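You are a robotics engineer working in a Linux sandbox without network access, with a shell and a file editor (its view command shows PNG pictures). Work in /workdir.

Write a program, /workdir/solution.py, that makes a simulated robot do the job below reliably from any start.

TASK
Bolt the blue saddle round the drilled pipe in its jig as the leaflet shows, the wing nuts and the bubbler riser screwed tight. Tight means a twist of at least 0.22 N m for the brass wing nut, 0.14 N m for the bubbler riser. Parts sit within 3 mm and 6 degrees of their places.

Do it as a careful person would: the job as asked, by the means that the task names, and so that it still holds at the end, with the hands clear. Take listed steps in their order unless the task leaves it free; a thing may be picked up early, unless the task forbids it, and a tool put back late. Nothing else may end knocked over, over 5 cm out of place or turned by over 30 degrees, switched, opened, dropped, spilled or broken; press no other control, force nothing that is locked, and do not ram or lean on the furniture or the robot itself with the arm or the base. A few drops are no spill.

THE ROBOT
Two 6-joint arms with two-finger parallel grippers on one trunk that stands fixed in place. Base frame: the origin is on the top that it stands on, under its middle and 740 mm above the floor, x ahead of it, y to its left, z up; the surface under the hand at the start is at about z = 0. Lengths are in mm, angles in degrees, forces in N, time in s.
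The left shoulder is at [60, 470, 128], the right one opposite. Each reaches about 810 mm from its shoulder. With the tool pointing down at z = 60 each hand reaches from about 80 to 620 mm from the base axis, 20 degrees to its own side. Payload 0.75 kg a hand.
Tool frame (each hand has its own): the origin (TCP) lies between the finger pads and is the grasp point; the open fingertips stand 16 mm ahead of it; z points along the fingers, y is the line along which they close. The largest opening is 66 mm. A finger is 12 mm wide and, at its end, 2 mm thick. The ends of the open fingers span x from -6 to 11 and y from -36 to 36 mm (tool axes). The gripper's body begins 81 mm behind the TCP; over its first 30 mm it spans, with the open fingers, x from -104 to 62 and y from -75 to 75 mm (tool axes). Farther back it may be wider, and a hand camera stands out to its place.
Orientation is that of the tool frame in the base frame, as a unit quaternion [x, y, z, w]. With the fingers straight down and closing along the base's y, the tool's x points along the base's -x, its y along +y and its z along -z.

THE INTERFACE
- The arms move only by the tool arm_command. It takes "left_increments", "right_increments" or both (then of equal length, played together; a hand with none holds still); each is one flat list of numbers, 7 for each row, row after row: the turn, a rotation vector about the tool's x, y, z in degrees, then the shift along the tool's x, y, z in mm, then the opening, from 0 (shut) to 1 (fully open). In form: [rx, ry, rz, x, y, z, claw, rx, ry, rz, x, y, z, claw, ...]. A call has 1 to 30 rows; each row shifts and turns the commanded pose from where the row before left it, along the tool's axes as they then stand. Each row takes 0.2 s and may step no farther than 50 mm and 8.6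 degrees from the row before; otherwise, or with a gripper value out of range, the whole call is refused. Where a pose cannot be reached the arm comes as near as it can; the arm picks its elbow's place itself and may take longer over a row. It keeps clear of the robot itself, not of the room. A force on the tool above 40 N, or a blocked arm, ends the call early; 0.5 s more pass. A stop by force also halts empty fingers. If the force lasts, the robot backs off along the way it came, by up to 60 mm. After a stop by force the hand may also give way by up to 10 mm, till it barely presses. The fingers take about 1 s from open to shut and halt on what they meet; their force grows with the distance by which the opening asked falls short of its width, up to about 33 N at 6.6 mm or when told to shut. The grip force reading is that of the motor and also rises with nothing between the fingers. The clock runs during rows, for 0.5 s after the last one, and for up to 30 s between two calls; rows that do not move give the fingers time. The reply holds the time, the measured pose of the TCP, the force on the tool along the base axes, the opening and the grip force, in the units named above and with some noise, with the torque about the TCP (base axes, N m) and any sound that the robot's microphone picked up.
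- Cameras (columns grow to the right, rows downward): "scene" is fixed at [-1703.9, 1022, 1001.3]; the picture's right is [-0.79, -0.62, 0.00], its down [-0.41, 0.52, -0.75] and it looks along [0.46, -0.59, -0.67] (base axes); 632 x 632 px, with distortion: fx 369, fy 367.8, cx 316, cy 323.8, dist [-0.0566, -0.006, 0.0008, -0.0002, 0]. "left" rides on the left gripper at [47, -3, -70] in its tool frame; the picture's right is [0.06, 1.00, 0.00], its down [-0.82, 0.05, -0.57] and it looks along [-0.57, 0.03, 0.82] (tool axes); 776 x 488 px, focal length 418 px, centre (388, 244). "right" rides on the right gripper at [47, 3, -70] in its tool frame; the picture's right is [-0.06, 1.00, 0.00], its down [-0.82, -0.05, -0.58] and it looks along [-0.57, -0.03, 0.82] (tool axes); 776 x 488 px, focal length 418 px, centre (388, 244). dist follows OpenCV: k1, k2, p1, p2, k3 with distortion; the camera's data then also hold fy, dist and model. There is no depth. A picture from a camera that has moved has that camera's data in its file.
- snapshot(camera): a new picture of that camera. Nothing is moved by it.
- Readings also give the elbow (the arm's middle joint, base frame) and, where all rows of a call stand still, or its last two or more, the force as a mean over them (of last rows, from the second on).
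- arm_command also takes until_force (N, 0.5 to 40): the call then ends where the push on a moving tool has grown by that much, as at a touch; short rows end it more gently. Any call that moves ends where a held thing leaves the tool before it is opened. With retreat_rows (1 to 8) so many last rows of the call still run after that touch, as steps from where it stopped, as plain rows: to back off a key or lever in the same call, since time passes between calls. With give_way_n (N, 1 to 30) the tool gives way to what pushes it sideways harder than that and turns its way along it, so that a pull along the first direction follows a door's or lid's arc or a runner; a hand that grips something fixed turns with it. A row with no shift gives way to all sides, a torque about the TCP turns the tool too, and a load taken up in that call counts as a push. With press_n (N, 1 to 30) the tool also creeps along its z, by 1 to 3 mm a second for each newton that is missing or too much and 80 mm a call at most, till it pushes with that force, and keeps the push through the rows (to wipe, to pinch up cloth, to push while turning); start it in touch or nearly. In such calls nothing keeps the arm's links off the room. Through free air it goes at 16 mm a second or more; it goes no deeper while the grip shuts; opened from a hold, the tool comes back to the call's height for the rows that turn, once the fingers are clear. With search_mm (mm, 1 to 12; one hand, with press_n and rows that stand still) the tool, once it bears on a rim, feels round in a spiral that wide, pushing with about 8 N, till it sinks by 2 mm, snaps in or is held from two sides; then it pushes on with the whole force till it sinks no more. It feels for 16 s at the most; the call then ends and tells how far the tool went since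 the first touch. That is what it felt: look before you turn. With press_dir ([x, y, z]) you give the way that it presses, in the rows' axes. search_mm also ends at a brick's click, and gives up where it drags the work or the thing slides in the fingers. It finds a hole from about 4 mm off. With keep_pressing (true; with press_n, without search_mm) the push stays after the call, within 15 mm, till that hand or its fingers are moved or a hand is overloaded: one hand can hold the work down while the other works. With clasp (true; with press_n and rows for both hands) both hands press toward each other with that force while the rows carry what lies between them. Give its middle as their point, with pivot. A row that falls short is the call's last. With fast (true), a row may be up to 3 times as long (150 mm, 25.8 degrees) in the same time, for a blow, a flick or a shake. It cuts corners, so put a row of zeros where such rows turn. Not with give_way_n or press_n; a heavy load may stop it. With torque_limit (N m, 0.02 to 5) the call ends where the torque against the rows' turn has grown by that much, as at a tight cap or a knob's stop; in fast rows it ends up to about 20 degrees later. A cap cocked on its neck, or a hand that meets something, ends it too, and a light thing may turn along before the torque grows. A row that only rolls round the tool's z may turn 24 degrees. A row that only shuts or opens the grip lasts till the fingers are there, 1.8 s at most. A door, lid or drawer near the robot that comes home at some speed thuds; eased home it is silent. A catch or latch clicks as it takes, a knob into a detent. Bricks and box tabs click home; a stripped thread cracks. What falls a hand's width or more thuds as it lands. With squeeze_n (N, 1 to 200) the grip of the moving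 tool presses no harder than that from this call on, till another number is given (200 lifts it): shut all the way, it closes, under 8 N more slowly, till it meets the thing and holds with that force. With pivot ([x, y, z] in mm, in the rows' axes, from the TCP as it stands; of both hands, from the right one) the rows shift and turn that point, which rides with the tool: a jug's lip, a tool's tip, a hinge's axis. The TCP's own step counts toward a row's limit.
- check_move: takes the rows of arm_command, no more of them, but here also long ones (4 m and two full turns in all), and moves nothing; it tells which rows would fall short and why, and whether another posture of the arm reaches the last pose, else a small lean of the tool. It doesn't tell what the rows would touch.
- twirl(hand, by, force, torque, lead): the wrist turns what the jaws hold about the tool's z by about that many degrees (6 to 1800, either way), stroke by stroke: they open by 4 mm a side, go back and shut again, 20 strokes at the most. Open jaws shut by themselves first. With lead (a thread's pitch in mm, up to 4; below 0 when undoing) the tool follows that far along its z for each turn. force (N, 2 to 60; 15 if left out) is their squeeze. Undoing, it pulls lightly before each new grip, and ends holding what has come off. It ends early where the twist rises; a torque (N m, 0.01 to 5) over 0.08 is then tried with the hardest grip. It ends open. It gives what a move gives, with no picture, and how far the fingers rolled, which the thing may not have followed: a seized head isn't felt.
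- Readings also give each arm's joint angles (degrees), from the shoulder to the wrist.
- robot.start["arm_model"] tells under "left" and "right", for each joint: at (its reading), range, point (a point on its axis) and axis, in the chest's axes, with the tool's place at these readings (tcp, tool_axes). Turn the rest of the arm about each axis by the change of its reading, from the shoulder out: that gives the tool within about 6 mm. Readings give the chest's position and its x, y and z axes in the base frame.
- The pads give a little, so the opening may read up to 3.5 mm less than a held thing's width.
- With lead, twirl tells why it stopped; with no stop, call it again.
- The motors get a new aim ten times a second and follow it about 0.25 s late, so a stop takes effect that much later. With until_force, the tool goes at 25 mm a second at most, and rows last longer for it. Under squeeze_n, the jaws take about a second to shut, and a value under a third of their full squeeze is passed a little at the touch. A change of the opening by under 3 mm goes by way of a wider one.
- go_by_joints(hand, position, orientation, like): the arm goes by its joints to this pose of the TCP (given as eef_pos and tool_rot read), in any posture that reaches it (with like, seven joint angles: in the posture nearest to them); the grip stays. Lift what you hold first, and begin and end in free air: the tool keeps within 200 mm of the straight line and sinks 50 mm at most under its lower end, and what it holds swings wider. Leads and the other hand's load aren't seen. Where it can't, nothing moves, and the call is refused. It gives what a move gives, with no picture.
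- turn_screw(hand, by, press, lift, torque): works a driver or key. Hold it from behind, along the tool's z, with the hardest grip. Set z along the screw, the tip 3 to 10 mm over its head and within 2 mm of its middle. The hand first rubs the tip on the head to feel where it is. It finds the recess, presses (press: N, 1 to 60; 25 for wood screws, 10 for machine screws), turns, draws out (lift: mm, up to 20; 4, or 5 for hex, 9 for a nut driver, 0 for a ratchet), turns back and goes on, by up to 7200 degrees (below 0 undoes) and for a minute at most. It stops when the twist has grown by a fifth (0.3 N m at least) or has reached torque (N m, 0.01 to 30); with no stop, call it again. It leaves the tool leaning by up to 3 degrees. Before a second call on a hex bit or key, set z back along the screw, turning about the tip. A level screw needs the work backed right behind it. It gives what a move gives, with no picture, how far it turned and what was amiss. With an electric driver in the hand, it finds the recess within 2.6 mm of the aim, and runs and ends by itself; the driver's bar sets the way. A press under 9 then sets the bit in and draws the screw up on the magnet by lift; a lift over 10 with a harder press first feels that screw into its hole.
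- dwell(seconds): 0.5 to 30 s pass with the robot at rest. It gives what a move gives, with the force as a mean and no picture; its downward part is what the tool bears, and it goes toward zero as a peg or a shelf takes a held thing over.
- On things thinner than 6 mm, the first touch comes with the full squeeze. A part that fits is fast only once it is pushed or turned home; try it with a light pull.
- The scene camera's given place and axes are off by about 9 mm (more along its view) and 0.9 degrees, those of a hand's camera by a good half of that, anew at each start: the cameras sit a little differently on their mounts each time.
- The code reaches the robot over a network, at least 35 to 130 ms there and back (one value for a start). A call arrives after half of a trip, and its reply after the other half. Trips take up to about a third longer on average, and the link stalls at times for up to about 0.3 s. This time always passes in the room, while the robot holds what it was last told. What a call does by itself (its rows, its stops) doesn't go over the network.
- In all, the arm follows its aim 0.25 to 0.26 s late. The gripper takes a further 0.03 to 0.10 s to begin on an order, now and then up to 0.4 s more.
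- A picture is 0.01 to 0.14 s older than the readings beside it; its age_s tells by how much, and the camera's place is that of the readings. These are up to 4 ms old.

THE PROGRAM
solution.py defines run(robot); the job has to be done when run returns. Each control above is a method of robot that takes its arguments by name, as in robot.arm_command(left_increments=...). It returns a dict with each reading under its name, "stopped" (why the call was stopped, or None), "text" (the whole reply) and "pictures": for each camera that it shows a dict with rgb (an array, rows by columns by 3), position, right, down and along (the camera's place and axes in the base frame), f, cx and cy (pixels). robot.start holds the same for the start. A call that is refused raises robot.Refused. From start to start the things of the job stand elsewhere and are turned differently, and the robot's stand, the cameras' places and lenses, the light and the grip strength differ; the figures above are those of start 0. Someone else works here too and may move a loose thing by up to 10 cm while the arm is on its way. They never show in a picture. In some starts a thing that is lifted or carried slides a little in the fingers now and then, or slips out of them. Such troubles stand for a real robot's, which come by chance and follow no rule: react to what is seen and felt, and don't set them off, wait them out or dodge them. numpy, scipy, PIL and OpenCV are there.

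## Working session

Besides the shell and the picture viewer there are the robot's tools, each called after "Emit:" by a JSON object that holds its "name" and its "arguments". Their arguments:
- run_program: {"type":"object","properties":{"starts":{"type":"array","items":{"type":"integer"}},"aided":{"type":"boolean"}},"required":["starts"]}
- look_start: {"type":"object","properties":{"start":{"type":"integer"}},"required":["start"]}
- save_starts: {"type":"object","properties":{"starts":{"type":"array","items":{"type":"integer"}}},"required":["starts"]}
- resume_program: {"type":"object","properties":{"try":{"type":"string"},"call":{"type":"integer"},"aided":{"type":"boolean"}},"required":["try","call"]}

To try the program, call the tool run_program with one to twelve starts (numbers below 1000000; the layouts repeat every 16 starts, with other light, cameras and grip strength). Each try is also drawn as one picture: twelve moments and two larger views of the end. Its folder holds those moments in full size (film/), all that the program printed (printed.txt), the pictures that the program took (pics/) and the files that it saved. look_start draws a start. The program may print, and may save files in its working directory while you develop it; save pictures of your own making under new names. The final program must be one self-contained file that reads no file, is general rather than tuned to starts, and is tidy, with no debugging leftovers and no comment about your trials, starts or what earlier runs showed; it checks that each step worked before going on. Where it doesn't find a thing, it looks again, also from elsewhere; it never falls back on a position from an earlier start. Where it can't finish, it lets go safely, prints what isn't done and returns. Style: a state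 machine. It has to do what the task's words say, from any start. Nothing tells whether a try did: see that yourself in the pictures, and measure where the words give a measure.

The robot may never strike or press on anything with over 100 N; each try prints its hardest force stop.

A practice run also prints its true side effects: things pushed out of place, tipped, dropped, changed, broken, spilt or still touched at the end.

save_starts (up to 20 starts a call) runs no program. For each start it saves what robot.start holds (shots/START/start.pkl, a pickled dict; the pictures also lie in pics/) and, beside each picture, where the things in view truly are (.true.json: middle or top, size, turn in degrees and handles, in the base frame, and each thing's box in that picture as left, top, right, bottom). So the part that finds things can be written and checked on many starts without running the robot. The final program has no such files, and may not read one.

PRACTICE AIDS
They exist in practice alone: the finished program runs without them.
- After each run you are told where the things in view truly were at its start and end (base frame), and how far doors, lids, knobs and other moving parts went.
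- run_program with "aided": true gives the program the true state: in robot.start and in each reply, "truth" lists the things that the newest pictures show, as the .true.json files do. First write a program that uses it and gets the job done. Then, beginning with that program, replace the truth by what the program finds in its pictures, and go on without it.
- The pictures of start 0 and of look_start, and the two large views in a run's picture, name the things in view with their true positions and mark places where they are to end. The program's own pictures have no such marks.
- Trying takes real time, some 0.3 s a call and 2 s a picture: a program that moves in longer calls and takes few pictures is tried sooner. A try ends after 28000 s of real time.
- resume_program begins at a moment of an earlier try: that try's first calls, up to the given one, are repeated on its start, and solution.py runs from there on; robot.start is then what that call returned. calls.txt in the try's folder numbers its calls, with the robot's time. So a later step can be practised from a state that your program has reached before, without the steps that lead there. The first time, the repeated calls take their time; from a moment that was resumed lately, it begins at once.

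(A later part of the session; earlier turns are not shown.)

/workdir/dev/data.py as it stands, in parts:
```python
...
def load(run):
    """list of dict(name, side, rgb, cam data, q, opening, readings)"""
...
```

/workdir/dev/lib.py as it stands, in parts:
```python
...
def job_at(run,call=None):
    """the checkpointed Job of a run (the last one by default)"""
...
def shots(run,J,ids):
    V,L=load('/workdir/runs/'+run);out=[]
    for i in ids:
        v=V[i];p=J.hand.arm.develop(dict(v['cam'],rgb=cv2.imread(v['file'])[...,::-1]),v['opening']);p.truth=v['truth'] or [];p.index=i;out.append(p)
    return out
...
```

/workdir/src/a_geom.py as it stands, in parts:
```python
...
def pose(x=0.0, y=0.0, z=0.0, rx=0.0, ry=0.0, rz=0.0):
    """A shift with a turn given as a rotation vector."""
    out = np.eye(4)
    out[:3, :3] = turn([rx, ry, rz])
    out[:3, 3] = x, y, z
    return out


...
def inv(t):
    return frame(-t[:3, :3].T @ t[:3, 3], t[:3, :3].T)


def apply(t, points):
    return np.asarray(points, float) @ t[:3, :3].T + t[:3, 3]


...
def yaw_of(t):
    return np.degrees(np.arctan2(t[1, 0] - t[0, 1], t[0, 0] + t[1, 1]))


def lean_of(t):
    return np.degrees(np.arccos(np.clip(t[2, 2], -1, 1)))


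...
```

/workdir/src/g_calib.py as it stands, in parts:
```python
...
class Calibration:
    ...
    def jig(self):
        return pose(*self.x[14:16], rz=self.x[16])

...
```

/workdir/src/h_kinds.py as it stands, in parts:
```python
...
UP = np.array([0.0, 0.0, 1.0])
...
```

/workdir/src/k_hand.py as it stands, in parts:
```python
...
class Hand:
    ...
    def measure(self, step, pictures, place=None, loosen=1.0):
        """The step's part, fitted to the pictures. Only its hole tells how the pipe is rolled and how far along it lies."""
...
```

```bash
cd /workdir; cat src/i_find.py; cat src/j_room.py
```

```text
# ---------------------------------------------------------------- finding things in pictures

def hiders(picture, thing, others):
    """Those of the other things that may stand between the camera and this one."""
    eye, sight = picture.camera[:3, 3], thing.middle - picture.camera[:3, 3]
    line = eye + np.linspace(0, 1, 30)[:, None] * sight
    return [other.body(picture) for other in others if other.distance(line).min() < thing.kind.size]


def shown(picture, points, thing, others):
    """Which points of a thing are in the picture and not behind other things."""
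    seen = apply(picture.view, points)
    free = picture.shows(picture.project(seen)) & (seen[:, 2] > 20)
    free[free] = ~hidden(seen[free], hiders(picture, thing, others))
    return free


def best_views(pictures, thing, others, count):
    """The pictures that show most of a thing."""
    points = apply(thing.pose, thing.mesh.cloud[::max(1, len(thing.mesh.cloud) // 40)])
    shares = np.array([shown(picture, points, thing, others).mean() for picture in pictures])
    worth = (shares > 0.4) * shares ** 2 / [norm(picture.camera[:3, 3] - points.mean(0)) for picture in pictures]
    return [pictures[i] for i in np.argsort(worth)[::-1][:count] if worth[i] > 0]


def hue_share(pictures, thing, others=()):
    """The share of a thing's visible surface that has its hues."""
    shares = []
    for picture in pictures:
        mask = picture.silhouette([thing.body(picture)]) & ~picture.blind
        pixels = np.argwhere(cv2.erode(mask.astype(np.uint8), np.ones((3, 3))))[:, ::-1]
        shares += [picture.likeness(thing.kind.hues.values(), pixels).mean()] if len(pixels) else []
    return float(np.mean(shares)) if shares else 0.0


def refine(pictures, thing, sigmas, others=(), reaches=(4, 2.5, 1.5, 1.0, 1.0), centre=None):
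    """The thing fitted to the pictures. The sigmas tell how far it may be off along and about the axes of centre.
    Its merit tells how well its outline fits, and its evidence also how much of that outline is in view."""
    centre = pose(*thing.middle) if centre is None else centre
    screens = [(p, *body, False) for p in pictures for body in hiders(p, thing, others)]

    def placed(x):
        return centre @ pose(*x) @ inv(centre) @ thing.pose

    fit = Fit(lambda x: [(p, thing.mesh, p.view @ placed(x), True) for p in pictures] + screens,
              np.zeros(6), np.zeros(6), precision(sigmas), reaches, spacing=3.0 if thing.kind.small else 6.0)
    support = sum(fit.support[i] * fit.seen[i] for i in fit.seen) / (sum(fit.seen.values()) + 15)
    fitted = Thing(thing.mesh, placed(fit.x), thing.kind)
    fitted.support, fitted.share = support, hue_share(pictures, fitted)
    fitted.last = np.float64(fit.support.get(len(pictures) - 1, 0))
    fitted.merit = support * min(1.0, 0.3 + 1.5 * fitted.share)
    fitted.evidence = (fitted.merit - 0.2) * sum(fit.seen.values())
    return fitted


def identify(pictures, kind, point, span, attitudes, others=(), rise=0.0):
    """The likeliest pose of a thing within span of a point, or None. Its height is known but for rise."""
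    views = best_views(pictures, Thing(kind.mesh, pose(*point) @ attitudes[0], kind), others, 3)
    if not views:
        return None
    scale = min(norm(apply(p.view, point + 10 * UP)) for p in views) / views[0].f
    spread = 4 if max(kind.size / 12, span / 8) > 2 * scale else 2
    shifts = grid(*[about(span, 0.8 * spread * scale)] * 2, about(rise, 2 * spread * scale))

    def slid(start):
        outlines = [Outline(p, kind.mesh, p.view @ start, spacing=max(3, kind.size / scale / 9)) for p in views]
        merit = sum(o.weights.sum() * o.sweep(o.picture.view @ start, shifts @ o.picture.camera[:3, :3], spread)
                    for o in outlines) / (sum(o.weights.sum() for o in outlines) + 5)
        return merit.max(), pose(*shifts[merit.argmax()]) @ start

    def best(starts, count):
        """Fit from the likeliest few that differ."""
        places = []
        for _, place in sorted(map(slid, starts), key=lambda entry: -entry[0]):
            if len(places) < count and not any(kind.alike(place, other) for other in places):
                places.append(place)
        leans = [10 if rise else 0.5 if lean_of(place) < 1 else 5 for place in places]
        return [refine(views, Thing(kind.mesh, place, kind), (5, 5, 1.5 + rise / 4, lean, lean, 10), others)
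                for place, lean in zip(places, leans)]

    def merit(thing):
        return thing.merit * (1.05 if lean_of(thing.pose) < 3 else 1)

    fallen = kind.topples and len(attitudes) > len(kind.upright)
    thing = max(best([pose(*point) @ attitude for attitude in attitudes], 5 if fallen or rise else 2), key=merit)
    if fallen and not rise and 0.35 < thing.merit < 0.75:
        spot = pose(*point[:2], apply(thing.pose, kind.mesh.points)[:, 2].min())
        tips = [pose(rx=rx, ry=ry) for angle in (12, 26) for rx, ry, _ in circle(angle, 0, 8)]
        thing = max(thing, *best([spot @ kind.grounded(tip @ thing.pose) for tip in tips], 2), key=merit)
    return thing


def turned_to_hole(pictures, pipe):
    """The pipe's pose, rolled so that its hole is where the pictures show it, or else at the side that they don't show."""
    axes = pose(*pipe.pose[:3, 3], rz=np.degrees(np.arctan2(pipe.pose[1, 0], pipe.pose[0, 0])))
    rolls, disc = about(180, 2), np.r_[circle(2, PIPE_RADIUS, 4), circle(4.2, PIPE_RADIUS - 0.5, 8)]
    places = [axes @ pose(x, rx=roll) for x, roll in grid(about(6, 2), rolls)]
    spots = np.array([apply(place, disc) for place in places])
    total, views = np.zeros(len(places)), np.zeros(len(places))
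    for picture in pictures:
        pixels = [picture.project(apply(picture.view, spots + x * axes[:3, 0])) for x in (0, -15, 15)]
        hole, left, right = (picture.look_up(picture.smooth[..., 1], p).mean(1) + 10 for p in pixels)
        facing = (unit(picture.camera[:3, 3] - spots[:, 0]) * [place[:3, 2] for place in places]).sum(1)
        weight = np.all([picture.shows(p).all(1) for p in pixels], 0) * np.maximum(facing - 0.25, 0)
        total, views = total + weight * (1 - hole / np.minimum(left, right)), views + weight
    darkness = total / (views + 0.1)
    best = darkness.argmax() if darkness.max() > 0.25 else (views - 1e-3 * np.array([lean_of(p) for p in places])).argmin()
    print('  hole', darkness.max().round(2), six(inv(axes) @ places[best]))  #dbg
    return places[best]


def roll_by_print(picture, axes):
    """How far the pipe is rolled about the x of some level axes, told by the red print along it; None if none shows."""
    angles, ends = about(110, 1), np.r_[-80:-46:0.5, 46:80:0.5]
    normals = np.c_[0 * angles, -np.sin(np.radians(angles)), np.cos(np.radians(angles))] @ axes[:3, :3].T
    spots = axes[:3, 3] + PIPE_RADIUS * normals[:, None] + ends[:, None] * axes[:3, 0]
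    pixels = picture.project(apply(picture.view, spots))
    bare = picture.shows(pixels) & ((unit(picture.camera[:3, 3] - spots) * normals[:, None]).sum(-1) > 0.2)
    chroma = picture.look_up(picture.chroma, pixels).astype(float)
    bare &= chroma[..., 0] > chroma[..., 1] - 0.1
    if bare.sum() < 500:
        return None
    ink = bare * np.clip(chroma.sum(-1) - np.median(chroma[bare].sum(-1)) - 0.04, 0, 0.3)
    ink = ink.sum(1) / (bare.sum(1) + 10)
    near = np.abs(angles - angles[np.convolve(ink, np.ones(19), "same").argmax()]) < 14
    print('  ink', ink[near].mean().round(3), ink[~near].mean().round(3), bare[near].sum(1).min())  #dbg
    if ink[near].mean() < 0.008 + 3 * ink[~near].mean() or bare[near].sum(1).min() < 30:
        return None
    middle = np.average(angles[near], weights=ink[near])
    return middle - np.sign(middle) * PRINT_ANGLE


def blobs(pictures, kind, known, area, count, levels=(0,)):
    """Points within area (x0, x1, y0, y1), at some levels, over which the pictures show a kind's hues."""
    step = max(2.0, kind.radius / 10)
    xs, ys = np.arange(*area[:2], step), np.arange(*area[2:], step)
    points = grid(levels, xs, ys)[:, [1, 2, 0]]
    sums = np.zeros((len(kind.hues), 2, len(points)))
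    for picture in pictures:
        taken = picture.silhouette([thing.body(picture) for thing in known], 3)
        for (total, views), (height, hue) in zip(sums, kind.hues.items()):
            seen = apply(picture.view, points + height * UP)
            pixels = picture.project(seen)
            free = np.flatnonzero(picture.shows(pixels) & (seen[:, 2] > 20) & ~picture.look_up(taken, pixels))
            weight = (300 / norm(seen[free])) ** 2
            total[free] += weight * picture.likeness([hue], pixels[free])
            views[free] += weight

    def share(layer, radius):
        total, views = ([cv2.GaussianBlur(level, (0, 0), radius / 2 / step) for level in a.reshape(-1, len(xs), len(ys))]
                        for a in layer)
        return np.ravel(total) / (np.ravel(views) + 0.25)

    merit = np.max([share(layer, kind.radius) - share(layer, 3 * kind.radius) for layer in sums], 0)
    for thing in known:
        if thing.mesh is LEAFLET:
            merit[thing.distance(points + UP) < 14] = 0
    found = []
    while len(found) < count and merit.max() > 0.02:
        found.append(points[merit.argmax()])
        merit[norm((points - found[-1]) * [1, 1, 0.5]) < min(1.8 * kind.radius, 60)] = 0
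    return found


def square(point, span):
    return point[0] - span, point[0] + span, point[1] - span, point[1] + span


def leads(pictures, kind, known, area, fallen):
    """Where and how a thing may lie, as arguments for identify: on the table or a board, or fallen onto the work."""
    boards = [thing for thing in known if thing.mesh in BOARDS and (fallen or thing.mesh is RACK and kind.small)]
    others = [thing for thing in known if thing not in boards]
    ridges = [apply(board.pose, (0, y, 0)) * [1, 1, 0] for board in boards if board.mesh is RACK for y in RIDGES]
    points = [point for point in ridges if kind is WASHERS and area[0] < point[0] < area[1] and area[2] < point[1] < area[3]
              and all(thing.distance(point + 17 * UP) > 5 for thing in others)]
    for point in points + blobs(pictures, kind, others, area, 14 if not fallen else 10 if kind.small else 4):
        attitudes = kind.upright
        if fallen:
            floor = max([BOARDS[board.mesh] for board in boards if board.distance(point + UP) < 0], default=0)
            attitudes = attitudes + [pose(z=floor) @ attitude for attitude in kind.fallen + (attitudes if floor else [])]
        yield point, 9 if kind.size < 50 else 0.45 * kind.size, attitudes, others
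    for jig in (board for board in boards if board.mesh is JIG and kind.small):
        x0, x1, y0, y1 = square(jig.pose[:2, 3], 120)
        shared = max(x0, area[0]), min(x1, area[1]), max(y0, area[2]), min(y1, area[3])
        doubles = [thing for thing in others if thing.kind and thing.kind.resembles(kind)]
        if min(np.diff(shared)[::2]) > 10:
            for point in blobs(pictures, kind, doubles, shared, 3, range(24, 96, 8)):
                yield point + min(kind.hues) * UP, 7, kind.tumbled, others, 12


def search(pictures, kind, known, area, count=1, fallen=False, least=0.45):
    """Up to count things of a kind in an area, the likeliest first."""
    found = []
    for lead in leads(pictures, kind, known, area, fallen):
        thing = identify(pictures, kind, *lead)
        if thing and not (kind.small and any(thing.pierces(board) for board in known if board.mesh in BOARDS)):
            found = sorted([*found, thing], key=lambda t: -t.merit)
        found = [t for i, t in enumerate(found) if all(norm(t.middle - u.middle) > kind.size for u in found[:i])][:count]
        if len(found) == count and found[-1].merit > 0.7:
            break
    found = [thing for thing in found if thing.merit > least]
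    for pipe in found if kind is PIPES else ():
        pipe.pose = turned_to_hole(pictures, pipe)
    return found


def mat_hue(pictures):
    """The hue of the bench's mat, which fills most of the pictures."""
    chroma = np.concatenate([picture.chroma[~picture.blind][::50] for picture in pictures], dtype=float)
    counts, xs, ys = np.histogram2d(*chroma.T, bins=about(0.8, 0.02))
    i, k = np.unravel_index(cv2.GaussianBlur(counts, (0, 0), 1.5).argmax(), counts.shape)
    return xs[i] + 0.01, ys[k] + 0.01, 0.07


def mat_share(pictures, points):
    """For each row of points, the share of the mat in what the pictures show there."""
    hue, total, views = mat_hue(pictures), 0, 1
    for picture in pictures:
        seen = apply(picture.view, points)
        pixels = picture.project(seen)
        free = picture.shows(pixels) & (seen[..., 2] > 20)
        total, views = total + (free * picture.likeness([hue], pixels)).sum(-1), views + free.sum(-1)
    return total / views


def spot_leaflet(pictures, near):
    """A leaflet that stands at the edge of the bench."""
    shifts, best = grid(about(130, 3), about(260, 8), [0]), (0, pose(*near))
    face = grid([5], about(200, 40), [0, 40, 80]) @ [[1, 0, 0], [0, 1, 0], [0.58, 0, 1]]
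    covered = np.exp(-8 * mat_share(pictures, face + [*near, 0] + shifts[:, None]))
    for yaw in about(7.5, 1.5):
        start = pose(*near, rz=yaw)
        merit = covered * sum(Outline(p, LEAFLET, p.view @ start, spacing=25, whole=True).sweep(
            p.view @ start, shifts @ p.camera[:3, :3], 4) for p in pictures)
        best = max(best, (merit.max(), pose(*shifts[merit.argmax()]) @ start), key=lambda entry: entry[0])
    return Thing(LEAFLET, best[1], merit=best[0])


def free_spot(pictures, things):
    """A patch of bare mat, in easy reach, on which a part can be set down."""
    spots = np.array([radial(azimuth, radius, 0)[:3, 3] for azimuth, radius in grid(range(-25, 90, 4), range(240, 480, 20))])
    room = np.min([thing.distance(spots + 4 * UP) for thing in things], 0)
    bare = mat_share(pictures, spots[:, None] + np.concatenate([circle(radius, 0, 12) for radius in (20, 45, 70)]))
    return spots[(np.minimum(room, 130) + 200 * bare - np.abs(norm(spots[:, :2] - SHOULDER[:2]) - 350) / 5).argmax()]
# ---------------------------------------------------------------- keeping clear of things

CRUISE, HOVER, TOUCH = 100.0, 50.0, 1.5


class Space:
    """The room that some things and the table leave free. The table may be touched."""

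    def __init__(self, things):
        self.points = np.concatenate([apply(thing.pose, thing.mesh.cloud) for thing in things]).astype(np.float32).T.copy()

    def gaps(self, tool, solids):
        """For each solid that rides with the tool, its distance from the nearest thing or the table, 20 at most."""
        view, out = inv(tool).astype(np.float32), []
        points = view[:3, :3] @ self.points + view[:3, 3:]
        points = points.compress((np.abs(points[:2]) < 150).all(0), 1)
        for solid in solids:
            near = points.compress(((points > solid.bounds[0] - 20) & (points < solid.bounds[1] + 20)).all(0), 1)
            out.append(min((solid.planes[:, :3] @ near + solid.planes[:, 3:]).max(0).min(initial=20),
                           (solid.rings @ tool[2, :3]).min() + tool[2, 3] + TOUCH))
        return np.array(out)

    def crowding(self, tool, opening):
        """A cost that grows as the hand nears things. The blades of the fingers may come closest."""
        gaps = self.gaps(tool, hand_solids(opening))
        blades, rest = gaps[:2].min(), gaps[2:].min()
        if blades < 0.3 or rest < 5:
            return np.inf
        return (max(4 - blades, 0) / 2) ** 2 + (max(18 - rest, 0) / 6) ** 2


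def raised(arm, tool, height):
    """The pose lifted by height, and drawn in as far as the arm's reach then demands."""
    inward = unit(SHOULDER[:2] - tool[:2, 3])
    for drawn in np.arange(0, 200, 10) if height > 0 else ():
        lifted = pose(*drawn * inward, height) @ tool
        if arm.strain(lifted) < 4:
            return lifted
    return tool


def aside(arm, tool, azimuth):
    """The pose swung about the shoulder until it lies no farther toward the mast than an azimuth."""
    excess = arm.joints(tool)[0] - azimuth
    return pose(*SHOULDER, rz=-excess) @ pose(*-SHOULDER) @ tool if excess > 0 else tool


def route(arm, space, goal, solids):
    """The lowest way to a pose that passes well clear of all things. By the mast, the hand may have to turn aside."""
    start = arm.tool
    corners = np.concatenate([solid.rings.reshape(-1, 3) for solid in solids])
    floor = CRUISE if norm(goal[:2, 3] - start[:2, 3]) > 60 else 0
    best = (-np.inf, None)
    for level, azimuth in grid(np.arange(floor, 290, 20), (180, 72)):
        first, last = (raised(arm, t, level - apply(t, corners)[:, 2].min()) for t in (start, goal))
        stops = first, aside(arm, first, azimuth), aside(arm, last, azimuth), last
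        across = [t for a, b in zip(stops, stops[1:]) if a is not b for t in (*arm.arc(a, b, 42, 7.5), b)]
        least = min(space.gaps(t, solids).min() for t in [first, *across])
        if least > best[0] + 0.5:
            best = least, arm.path(start, first, 30, 7.5) + across + arm.path(last, goal, 25, 7.5)
        if least > 18:
            break
    if best[0] < 3:
        raise Barred("there is no free way")
    return best[1]


def helix(arm, axis, hold, wrists, heights):
    """Tool poses that keep a held part on an upright axis, for some angles of the wrist and heights of the part."""
    zero = arm.joints(axis @ inv(hold))[5]
    return [axis @ pose(z=z, rz=zero - wrist) @ inv(hold) for wrist, z in np.broadcast(wrists, heights)]


# ---------------------------------------------------------------- choosing grips

def awkwardness(arm, tool, back):
    """How badly a pose suits the arm, and the pose from which it is approached."""
    lean = lean_of(tool @ DOWN)
    return arm.strain(tool) + 0.5 * arm.strain(back) + (lean / 22) ** 2 if lean < 65 else np.inf


def choose_grip(arm, space, thing, grips, leaving, tried):
    """The grip, if any, that best suits the place where a thing is and the cost of leaving it elsewhere.
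    Poses of the hand that have been tried before are shunned."""
    itself = Space([thing])

    def reach(grip):
        tool = thing.pose @ grip.tool
        repeats = sum(norm(gap(tool, other)) < 20 for other in tried if norm(tool[:3, 3] - other[:3, 3]) < 12)
        return grip.cost + awkwardness(arm, tool, tool @ pose(z=-HOVER)) + 5 * repeats ** 2

    def room(grip):
        tool = thing.pose @ grip.tool
        return np.inf if itself.gaps(tool, hand_solids(grip.width + 3)).min() < 0.2 else space.crowding(tool, grip.opening)

    def way(grip):
        return sum(space.crowding(thing.pose @ grip.tool @ pose(z=-back), grip.opening) for back in (20, HOVER))

    def key(grip):
        yaw, tilt, roll, _ = grip.angles
        return grip.handle, grip.depth, yaw % (thing.kind.period or 15), tilt, roll

    def allowed(grip):
        return 0 if all(arm.allows(thing.pose @ grip.tool @ pose(z=-back), grip.opening) for back in (0, HOVER)) else np.inf

    alike = {key(grip): grip for grip in grips}
    leave = cache(lambda k: leaving(alike[k]))
    grip, cost = cheapest(grips, reach, room, way, lambda grip: leave(key(grip)), allowed)
    print('  grip', thing.kind.name, round(cost, 1), grip and (grip.point, grip.pad, grip.angles))  #dbg
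    return grip


def choose_goal(arm, space, goals, grip, hold, penalty=lambda goal: 0):
    """Of some poses for a held part, the one at which the hand best lets go, and its cost."""
    return cheapest(goals, penalty, lambda goal: awkwardness(arm, goal @ inv(hold), pose(z=HOVER) @ goal @ inv(hold)),
                    lambda goal: space.crowding(pose(z=0.5) @ goal @ inv(hold), grip.width + 6))


LEANS = np.array([pose(rx=roll) @ pose(ry=tilt) @ DOWN for roll, tilt in grid(about(48, 12), about(60, 6))])


def choose_rest(arm, space, kind, spot, grip, hold):
    """The pose at which to let go of a part over the table so that it settles most nearly upright, and its cost.
    Where the fingertips reach past it, it has to drop a little. If it has to lie, it is best taken up sideways on.
    The pipe is never stood on end."""
    attitudes = LEANS @ hold
    ups = attitudes[:, 2, :3]
    rests = kind.settled(ups)
    falls = angle_between(ups, rests)
    bottom = (ups @ kind.mesh.points.T).min(1)
    under = [bottom - (ups @ apply(inv(hold), solid.rings.reshape(-1, 3)).T).min(1) for solid in hand_solids(grip.width + 6)]
    drops = np.maximum(np.max(under[:2], 0) - TOUCH, 0)
    costs = angle_between(rests, UP) / 3 + (falls / 10) ** 2 + (angle_between(LEANS[:, :3, 2], -UP) / 22) ** 2 + drops
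    clear = (np.max(under[2:], 0) < drops - 4) & (kind.topples | (np.abs(rests[:, 0]) < 0.5))
    sure = angle_between(kind.settled(unit(ups + 0.4 * (ups - rests))), rests) < 10
    penalties, goals = {}, []
    for i in sorted(np.flatnonzero(clear), key=lambda i: costs[i] + 100 * ~sure[i])[:3]:
        place = kind.grounded(attitudes[i] @ pose(0, 0, 0, *unit(swing_to(rests[i], ups[i])) * min(falls[i], 3)))
        for yaw in range(0, 360, 45):
            goals.append(pose(*spot + 1.1 * drops[i] * UP, rz=yaw) @ place)
            outward = goals[-1][:2, 2] @ unit(spot[:2] - SHOULDER[:2])
            penalties[id(goals[-1])] = costs[i] + 100 * ~sure[i] + 6 * outward ** 2
    return choose_goal(arm, space, goals, grip, hold, lambda goal: penalties[id(goal)])
```

```bash
cd /workdir/dev; cat > t123.py <<'EOF'
from lib import *
import lib,sys,builtins
pr=builtins.print
for run in sys.argv[1:]:
    S=pickle.load(open(f'/workdir/runs/{run}/states.pkl','rb'))
    ks=[k for k,v in S.items() if 'riser' in v[0]]
    if not ks: continue
    k=ks[0]
    J=job_at(run,k);H=J.hand
    F=pickle.load(open(f'/workdir/runs/{run}/fits.pkl','rb'))
    ids=[vs[0][0] for n,vs,m,_ in F if n=='saddle outlet' and len(vs)==1]
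    rid=[vs[0][0] for n,vs,m,_ in F if n=='bubbler riser' and len(vs)==1]
    nid=sorted({vs[0][0] for n,vs,m,_ in F if n=='wing nut' and len(vs)==1})
    i=min(x for x in ids if x in rid)
    o=J.steps[-1].base
    def mouth(t): return apply(inv(H.jig.pose)@t.pose,o.kind.mesh.points[:,2].max()*UP)[:2]
    P=shots(run,J,[i]);Q=shots(run,J,nid[-3:])
    pr(run,i,'prior',o.mouth(),lean_of(o.part.seat).round(1))
    for name,pics in (('held',P),('nuts',Q)):
      for g,gn in ((o.part.pose,'prior'),(H.jig.pose@pose(rz=yaw_of(o.part.seat)-90)@o.seat,'nominal')):
        t=H.measure(o,pics,g)
        pr('   ',name,gn,round(t.merit,2),mouth(t),lean_of(t.pose).round(1))
    T=[t for t in P[0].truth if 'outlet' in t['name']]
    J2=job_at(run);r=J2.steps[-1].part
    pr('    riser end seat',r and r.seat[:3,3], [ (t['centre'],t.get('tilt')) for t in T])
EOF
time python3 t123.py 036_start1026 036_start1029 034_start73 036_start1024 036_start1027 035_start1021 034_start75 034_start70
```

```text
036_start1026 124 prior [-2.15  0.36] 3.6
    held prior 0.39 [-2.98  0.01] 3.1
    held nominal 0.48 [0.45 0.42] 0.4
    nuts prior 0.49 [0.51 1.29] 0.9
    nuts nominal 0.48 [0.69 1.17] 0.6
    riser end seat [-0.5  -0.07 83.28] [([301.0, -190.0, 72.0], 0)]
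036_start1029 149 prior [-3.18 -0.25] 3.9
    held prior 0.38 [-3.26 -1.42] 4.3
    held nominal 0.55 [ 0.35 -0.61] 0.5
    nuts prior 0.4 [-0.97 -0.53] 1.8
    nuts nominal 0.59 [ 1.07 -0.27] 0.2
    riser end seat [-0.78 -1.07 84.13] [([300.0, -190.0, 72.0], 1)]
034_start73 118 prior [-3.84 -0.02] 3.9
    held prior 0.4 [-3.65 -0.31] 5.2
    held nominal 0.53 [0.02 0.04] 0.7
    nuts prior 0.43 [-1.82 -0.79] 2.2
    nuts nominal 0.64 [ 0.24 -0.05] 0.8
    riser end seat [-0.25 -0.49 82.4 ] [([300.0, -190.0, 72.0], 1)]
036_start1024 109 prior [ 0.3  -0.21] 0.2
    held prior 0.59 [-0.24 -0.03] 0.5
    held nominal 0.58 [-0.26 -0.04] 0.5
    nuts prior 0.58 [0.24 0.02] 0.6
    nuts nominal 0.58 [0.17 0.08] 0.6
    riser end seat [ 0.66  0.03 84.43] [([300.0, -190.0, 72.0], 1)]
036_start1027 127 prior [-3.22 -1.06] 3.3
    held prior 0.36 [-2.18 -1.49] 3.2
    held nominal 0.44 [ 0.37 -0.55] 0.6
    nuts prior 0.45 [-1.29 -0.41] 1.3
    nuts nominal 0.42 [-0.21 -0.36] 1.3
    riser end seat [-0.32 -0.58 83.08] [([300.0, -190.0, 72.0], 1)]
035_start1021 106 prior [-2.71 -0.01] 3.9
    held prior 0.34 [-3.09 -0.22] 4.6
    held nominal 0.49 [-0.26 -0.25] 0.2
    nuts prior 0.37 [-1.82  0.26] 2.5
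    nuts nominal 0.62 [ 0.22 -0.43] 0.6
    riser end seat [ 0.06 -0.24 83.71] [([300.0, -290.0, 72.0], 1)]
034_start75 125 prior [-2.3   0.25] 4.1
    held prior 0.46 [ 0.26 -0.63] 0.5
    held nominal 0.44 [ 0.32 -0.65] 0.5
    nuts prior 0.49 [0.16 0.25] 1.0
    nuts nominal 0.48 [0.17 0.26] 1.0
    riser end seat [ 0.12 -0.64 83.05] [([300.0, -191.0, 72.0], 0)]
034_start70 108 prior [ 1.95 -0.1 ] 2.2
    held prior 0.47 [-0.6 -0.4] 0.4
    held nominal 0.46 [-0.61 -0.39] 0.4
    nuts prior 0.38 [ 1.81 -0.34] 2.1
    nuts nominal 0.68 [-0.29 -0.19] 0.4
    riser end seat [ 0.5  -0.23 84.42] [([300.0, -191.0, 72.0], 1)]
real	0m9.409s
user	0m12.044s
sys	0m0.406s
```

```bash
cd /workdir; cat src/a_geom.py src/b_mesh.py src/d_kin.py; cat dev/build.py
```

```text
import heapq
import re
import time
from contextlib import suppress
from functools import cache, cached_property, lru_cache
from itertools import product

import cv2
import numpy as np
from scipy.spatial import ConvexHull
from scipy.spatial.transform import Rotation


# ---------------------------------------------------------------- geometry (mm, degrees)

def turn(vector):
    return cv2.Rodrigues(np.radians(np.asarray(vector, float)))[0]


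def turn_of(matrix):
    return Rotation.from_matrix(matrix[:3, :3]).as_rotvec(degrees=True)


def pose(x=0.0, y=0.0, z=0.0, rx=0.0, ry=0.0, rz=0.0):
    """A shift with a turn given as a rotation vector."""
    out = np.eye(4)
    out[:3, :3] = turn([rx, ry, rz])
    out[:3, 3] = x, y, z
    return out


def frame(position, axes):
    out = np.eye(4)
    out[:3, :3] = axes[:3, :3]
    out[:3, 3] = position
    return out


def inv(t):
    return frame(-t[:3, :3].T @ t[:3, 3], t[:3, :3].T)


def apply(t, points):
    return np.asarray(points, float) @ t[:3, :3].T + t[:3, 3]


def six(t):
    return np.r_[t[:3, 3], turn_of(t)]


def nudged(t, step):
    """t shifted and turned about its own origin, along the axes of its parent."""
    return frame(t[:3, 3] + step[:3], turn(step[3:6]) @ t[:3, :3])


def gap(a, b):
    """The step with which nudged() takes b to a."""
    return np.r_[a[:3, 3] - b[:3, 3], turn_of(a[:3, :3] @ b[:3, :3].T)]


def yaw_of(t):
    return np.degrees(np.arctan2(t[1, 0] - t[0, 1], t[0, 0] + t[1, 1]))


def lean_of(t):
    return np.degrees(np.arccos(np.clip(t[2, 2], -1, 1)))


def wrap(angle, period=360.0):
    return (angle + period / 2) % period - period / 2


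def norm(v):
    return np.linalg.norm(v, axis=-1)


def unit(v):
    return v / np.maximum(norm(v), 1e-9)[..., None]


def swing_to(a, b):
    """The least turn, as a rotation vector, that takes direction a to direction b."""
    axis = np.cross(a, b)
    return np.degrees(np.arctan2(norm(axis), np.dot(a, b))) * (unit(axis) if norm(axis) > 1e-9 else np.array([1.0, 0, 0]))


def grid(*axes):
    return np.stack(np.meshgrid(*axes, indexing="ij"), -1).reshape(-1, len(axes))


def about(span, step):
    """Evenly spaced numbers from -span to span."""
    return step * np.arange(-int(span / step), int(span / step) + 1)


def precision(*sigmas):
    return np.diag(1 / np.concatenate([np.atleast_1d(s) for s in sigmas]).astype(float) ** 2)


def slopes(function, x, step=1e-3):
    """A function's value and its Jacobian."""
    value = function(x)
    return value, np.stack([(function(x + d) - value) / step for d in step * np.eye(len(x))], -1)


def angle_between(a, b):
    return np.degrees(np.arccos(np.clip((unit(a) * unit(b)).sum(-1), -1, 1)))


def steps_to(start, end, step):
    """Evenly spaced numbers after start, up to end."""
    return np.linspace(start, end, 2 + int(abs(end - start) / step))[1:]


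def cheapest(options, *costs):
    """The option with the least sum of costs, and that sum. Later costs are worked out only where they can matter."""
    heap = [(0.0, i, 0) for i in range(len(options))]
    while heap:
        total, i, stage = heapq.heappop(heap)
        if stage == len(costs):
            return options[i], total
        total += costs[stage](options[i])
        if np.isfinite(total):
            heapq.heappush(heap, (total, i, stage + 1))
    return None, np.inf
# ---------------------------------------------------------------- shapes

class Solid:
    """A skin over rings of points. The rings run anticlockwise about the way in which they advance."""

    def __init__(self, rings, trust=1.0, lines=None):
        rings = np.asarray(rings, float)
        self.rings = np.concatenate([0 * rings[:1] + rings[0].mean(0), rings, 0 * rings[:1] + rings[-1].mean(0)])
        self.trust = trust
        self.lines = lines or {}

    def moved(self, t):
        return Solid(apply(t, self.rings[1:-1]), self.trust, self.lines)

    @cached_property
    def bounds(self):
        return np.float32([self.rings.min((0, 1)), self.rings.max((0, 1))])[..., None]

    @cached_property
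    def planes(self):
        """Outward normals and offsets of its hull."""
        return np.unique(ConvexHull(self.rings.reshape(-1, 3)).equations.round(3), axis=0)


def circle(radius, z, n=36):
    a = np.arange(n) * 2 * np.pi / n
    return np.c_[radius * np.cos(a), radius * np.sin(a), np.full(n, float(z))]


def hexagon(flats, z, n=36):
    """Corners on the x axis."""
    a = np.arange(n) * 360 / n
    return circle(flats / 2 / np.cos(np.radians(wrap(a + 30, 60))), z, n)


def lathe(profile, n=36, **how):
    return Solid([circle(r, z, n) for r, z in profile], **how)


def block(x0, x1, y0, y1, z0, z1, **how):
    (x0, x1), (y0, y1) = sorted((x0, x1)), sorted((y0, y1))
    return Solid([[(x0, y0, z), (x1, y0, z), (x1, y1, z), (x0, y1, z)] for z in (z0, z1)], **how)


class Mesh:
    """Triangles that hide things, and edges that may show in a picture."""

    def __init__(self, solids):
        points, quads, ends, sides, trust, drawn = [], [], [], [], [], []
        first_point = first_quad = 0
        for solid in solids:
            m, n = solid.rings.shape[:2]
            at = first_point + np.arange(m * n).reshape(m, n)
            on = np.roll(at, -1, 1)
            quad = first_quad + np.arange((m - 1) * n).reshape(m - 1, n)
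            points.append(solid.rings.reshape(-1, 3))
            quads.append(np.stack([at[:-1], on[:-1], on[1:], at[1:]], -1).reshape(-1, 4))
            ends += [np.stack([at[1:-1], on[1:-1]], -1), np.stack([at[1:-2], at[2:-1]], -1)]
            sides += [np.stack([quad[:-1], quad[1:]], -1), np.stack([quad, np.roll(quad, 1, 1)], -1)[1:-1]]
            trust += [np.repeat([solid.lines.get(i, solid.trust) for i in range(m - 2)], n),
                      np.full((m - 3) * n, solid.trust)]
            drawn += [np.repeat([i in solid.lines for i in range(m - 2)], n), np.zeros((m - 3) * n, bool)]
            first_point += m * n
            first_quad += (m - 1) * n
        self.points, self.quads = np.concatenate(points), np.concatenate(quads)
        corner = self.points[self.quads]
        self.normals = unit(np.cross(corner[:, 2] - corner[:, 0], corner[:, 3] - corner[:, 1]))
        self.middles = corner.mean(1)
        ends, sides = (np.concatenate([a.reshape(-1, 2) for a in group]) for group in (ends, sides))
        trust, drawn = np.concatenate(trust), np.concatenate(drawn)
        fold = (self.normals[sides[:, 0]] * self.normals[sides[:, 1]]).sum(1)
        keep = (trust > 0) & (drawn | (fold < 0.9999))
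        self.ends, self.sides, self.trust = ends[keep], sides[keep], trust[keep]
        self.crease = (drawn | (fold < 0.87))[keep]

    def facing(self, eye):
        return ((eye - self.middles) * self.normals).sum(1) > 0

    @cached_property
    def cloud(self):
        """Points spread evenly over the surface."""
        spacing = np.clip(np.ptp(self.points, axis=0).max() / 50, 2, 12)
        points = []
        for a, b, c, d in self.points[self.quads]:
            u, v = grid(*(np.linspace(0, 1, 2 + int(max(norm(e), norm(f)) / spacing))
                          for e, f in ((b - a, c - d), (d - a, c - b)))).T[..., None]
            points.append((a + (b - a) * u) * (1 - v) + (d + (c - d) * u) * v)
        points = np.concatenate(points)
        return points[np.unique(np.rint(points / spacing), axis=0, return_index=True)[1]]

    @cached_property
    def hull(self):
        """Outward normals and offsets."""
        return ConvexHull(self.points).equations

    @cached_property
    def box(self):
        return block(*np.c_[self.points.min(0), self.points.max(0)].ravel())


def strap(half_width, sections, **how):
    """A band as wide as x runs; each section gives y and z of its upper face, then of its lower face."""
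    return Solid([[(-half_width, y0, z0), (half_width, y0, z0), (half_width, y1, z1), (-half_width, y1, z1)]
                  for y0, z0, y1, z1 in sections], **how)


def spot(radius, n=24, trust=1.0):
    """A round mark on a face, such as the mouth of a hole."""
    return lathe([(radius, 0), (radius, 0.02)], n, trust=0, lines={1: trust})
# ---------------------------------------------------------------- the right arm's kinematics

SHOULDER = np.array([60.0, -470.0, 128.0])
UPPER_ARM, FOREARM, HAND = np.array([60.0, 0.0, 300.0]), 300.0, 200.0
JOINT_LOW = np.array([-175.0, -104.0, 2.0, -175.0, -105.0, -175.0])
JOINT_HIGH = np.array([175.0, 70.0, 178.0, 175.0, 126.0, 175.0])
CAMERA_MOUNT = pose(47.3, 2.8, -69.95, -26.88, -28.45, 90.24)


def forward(q):
    return (pose(*SHOULDER, rz=q[0]) @ pose(ry=q[1]) @ pose(*UPPER_ARM, ry=q[2]) @ pose(z=FOREARM, rz=q[3])
            @ pose(ry=q[4]) @ pose(z=HAND, rz=q[5]))


def joints_for(tool):
    """Elbow-up joint angles for a tool pose; beyond its reach, those of the stretched arm."""
    wrist = tool[:3, 3] - HAND * tool[:3, 2] - SHOULDER
    upper, span = norm(UPPER_ARM), norm(wrist)
    swing = np.degrees(np.arctan2(wrist[1], wrist[0]))
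    dip = np.degrees(np.arctan2(norm(wrist[:2]), wrist[2]))
    at_shoulder, at_wrist = (np.degrees(np.arccos(np.clip((a * a + span * span - b * b) / (2 * a * span), -1, 1)))
                             for a, b in ((upper, FOREARM), (FOREARM, upper)))
    lift = dip - at_shoulder - np.degrees(np.arctan2(UPPER_ARM[0], UPPER_ARM[2]))
    rest = (turn([0, 0, swing]) @ turn([0, dip + at_wrist, 0])).T @ tool[:3, :3]
    return np.r_[swing, lift, dip + at_wrist - lift, np.degrees(
        [np.arctan2(rest[1, 2], rest[0, 2]), np.arccos(np.clip(rest[2, 2], -1, 1)), np.arctan2(rest[2, 1], -rest[2, 0])])]
import glob,sys,pickle,base64,zlib
"""build.py final | dev [files] [run@call]"""
parts=[open(f).read().strip('\n') for f in sorted(glob.glob('/workdir/src/*.py'))]
s='\n\n\n'.join(parts)+'\n'
if sys.argv[1]=='final': s=''.join(l for l in s.splitlines(True) if not l.rstrip().endswith('#dbg'))
else:
    for f in sys.argv[2:]:
        if '@' in f:
            run,call=f.split('@');st=pickle.load(open(f'/workdir/runs/{run}/states.pkl','rb'))[int(call)]
            s+=f"\nCALL0={call}\nSTATE={base64.b64encode(zlib.compress(st[1])).decode()!r}\n";print('state',st[0])
        else: s+='\n\n'+open(f).read()
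    s+=open('/workdir/dev/wrap.py').read()
compile(s,'solution.py','exec')
open('/workdir/solution.py','w').write(s)
```

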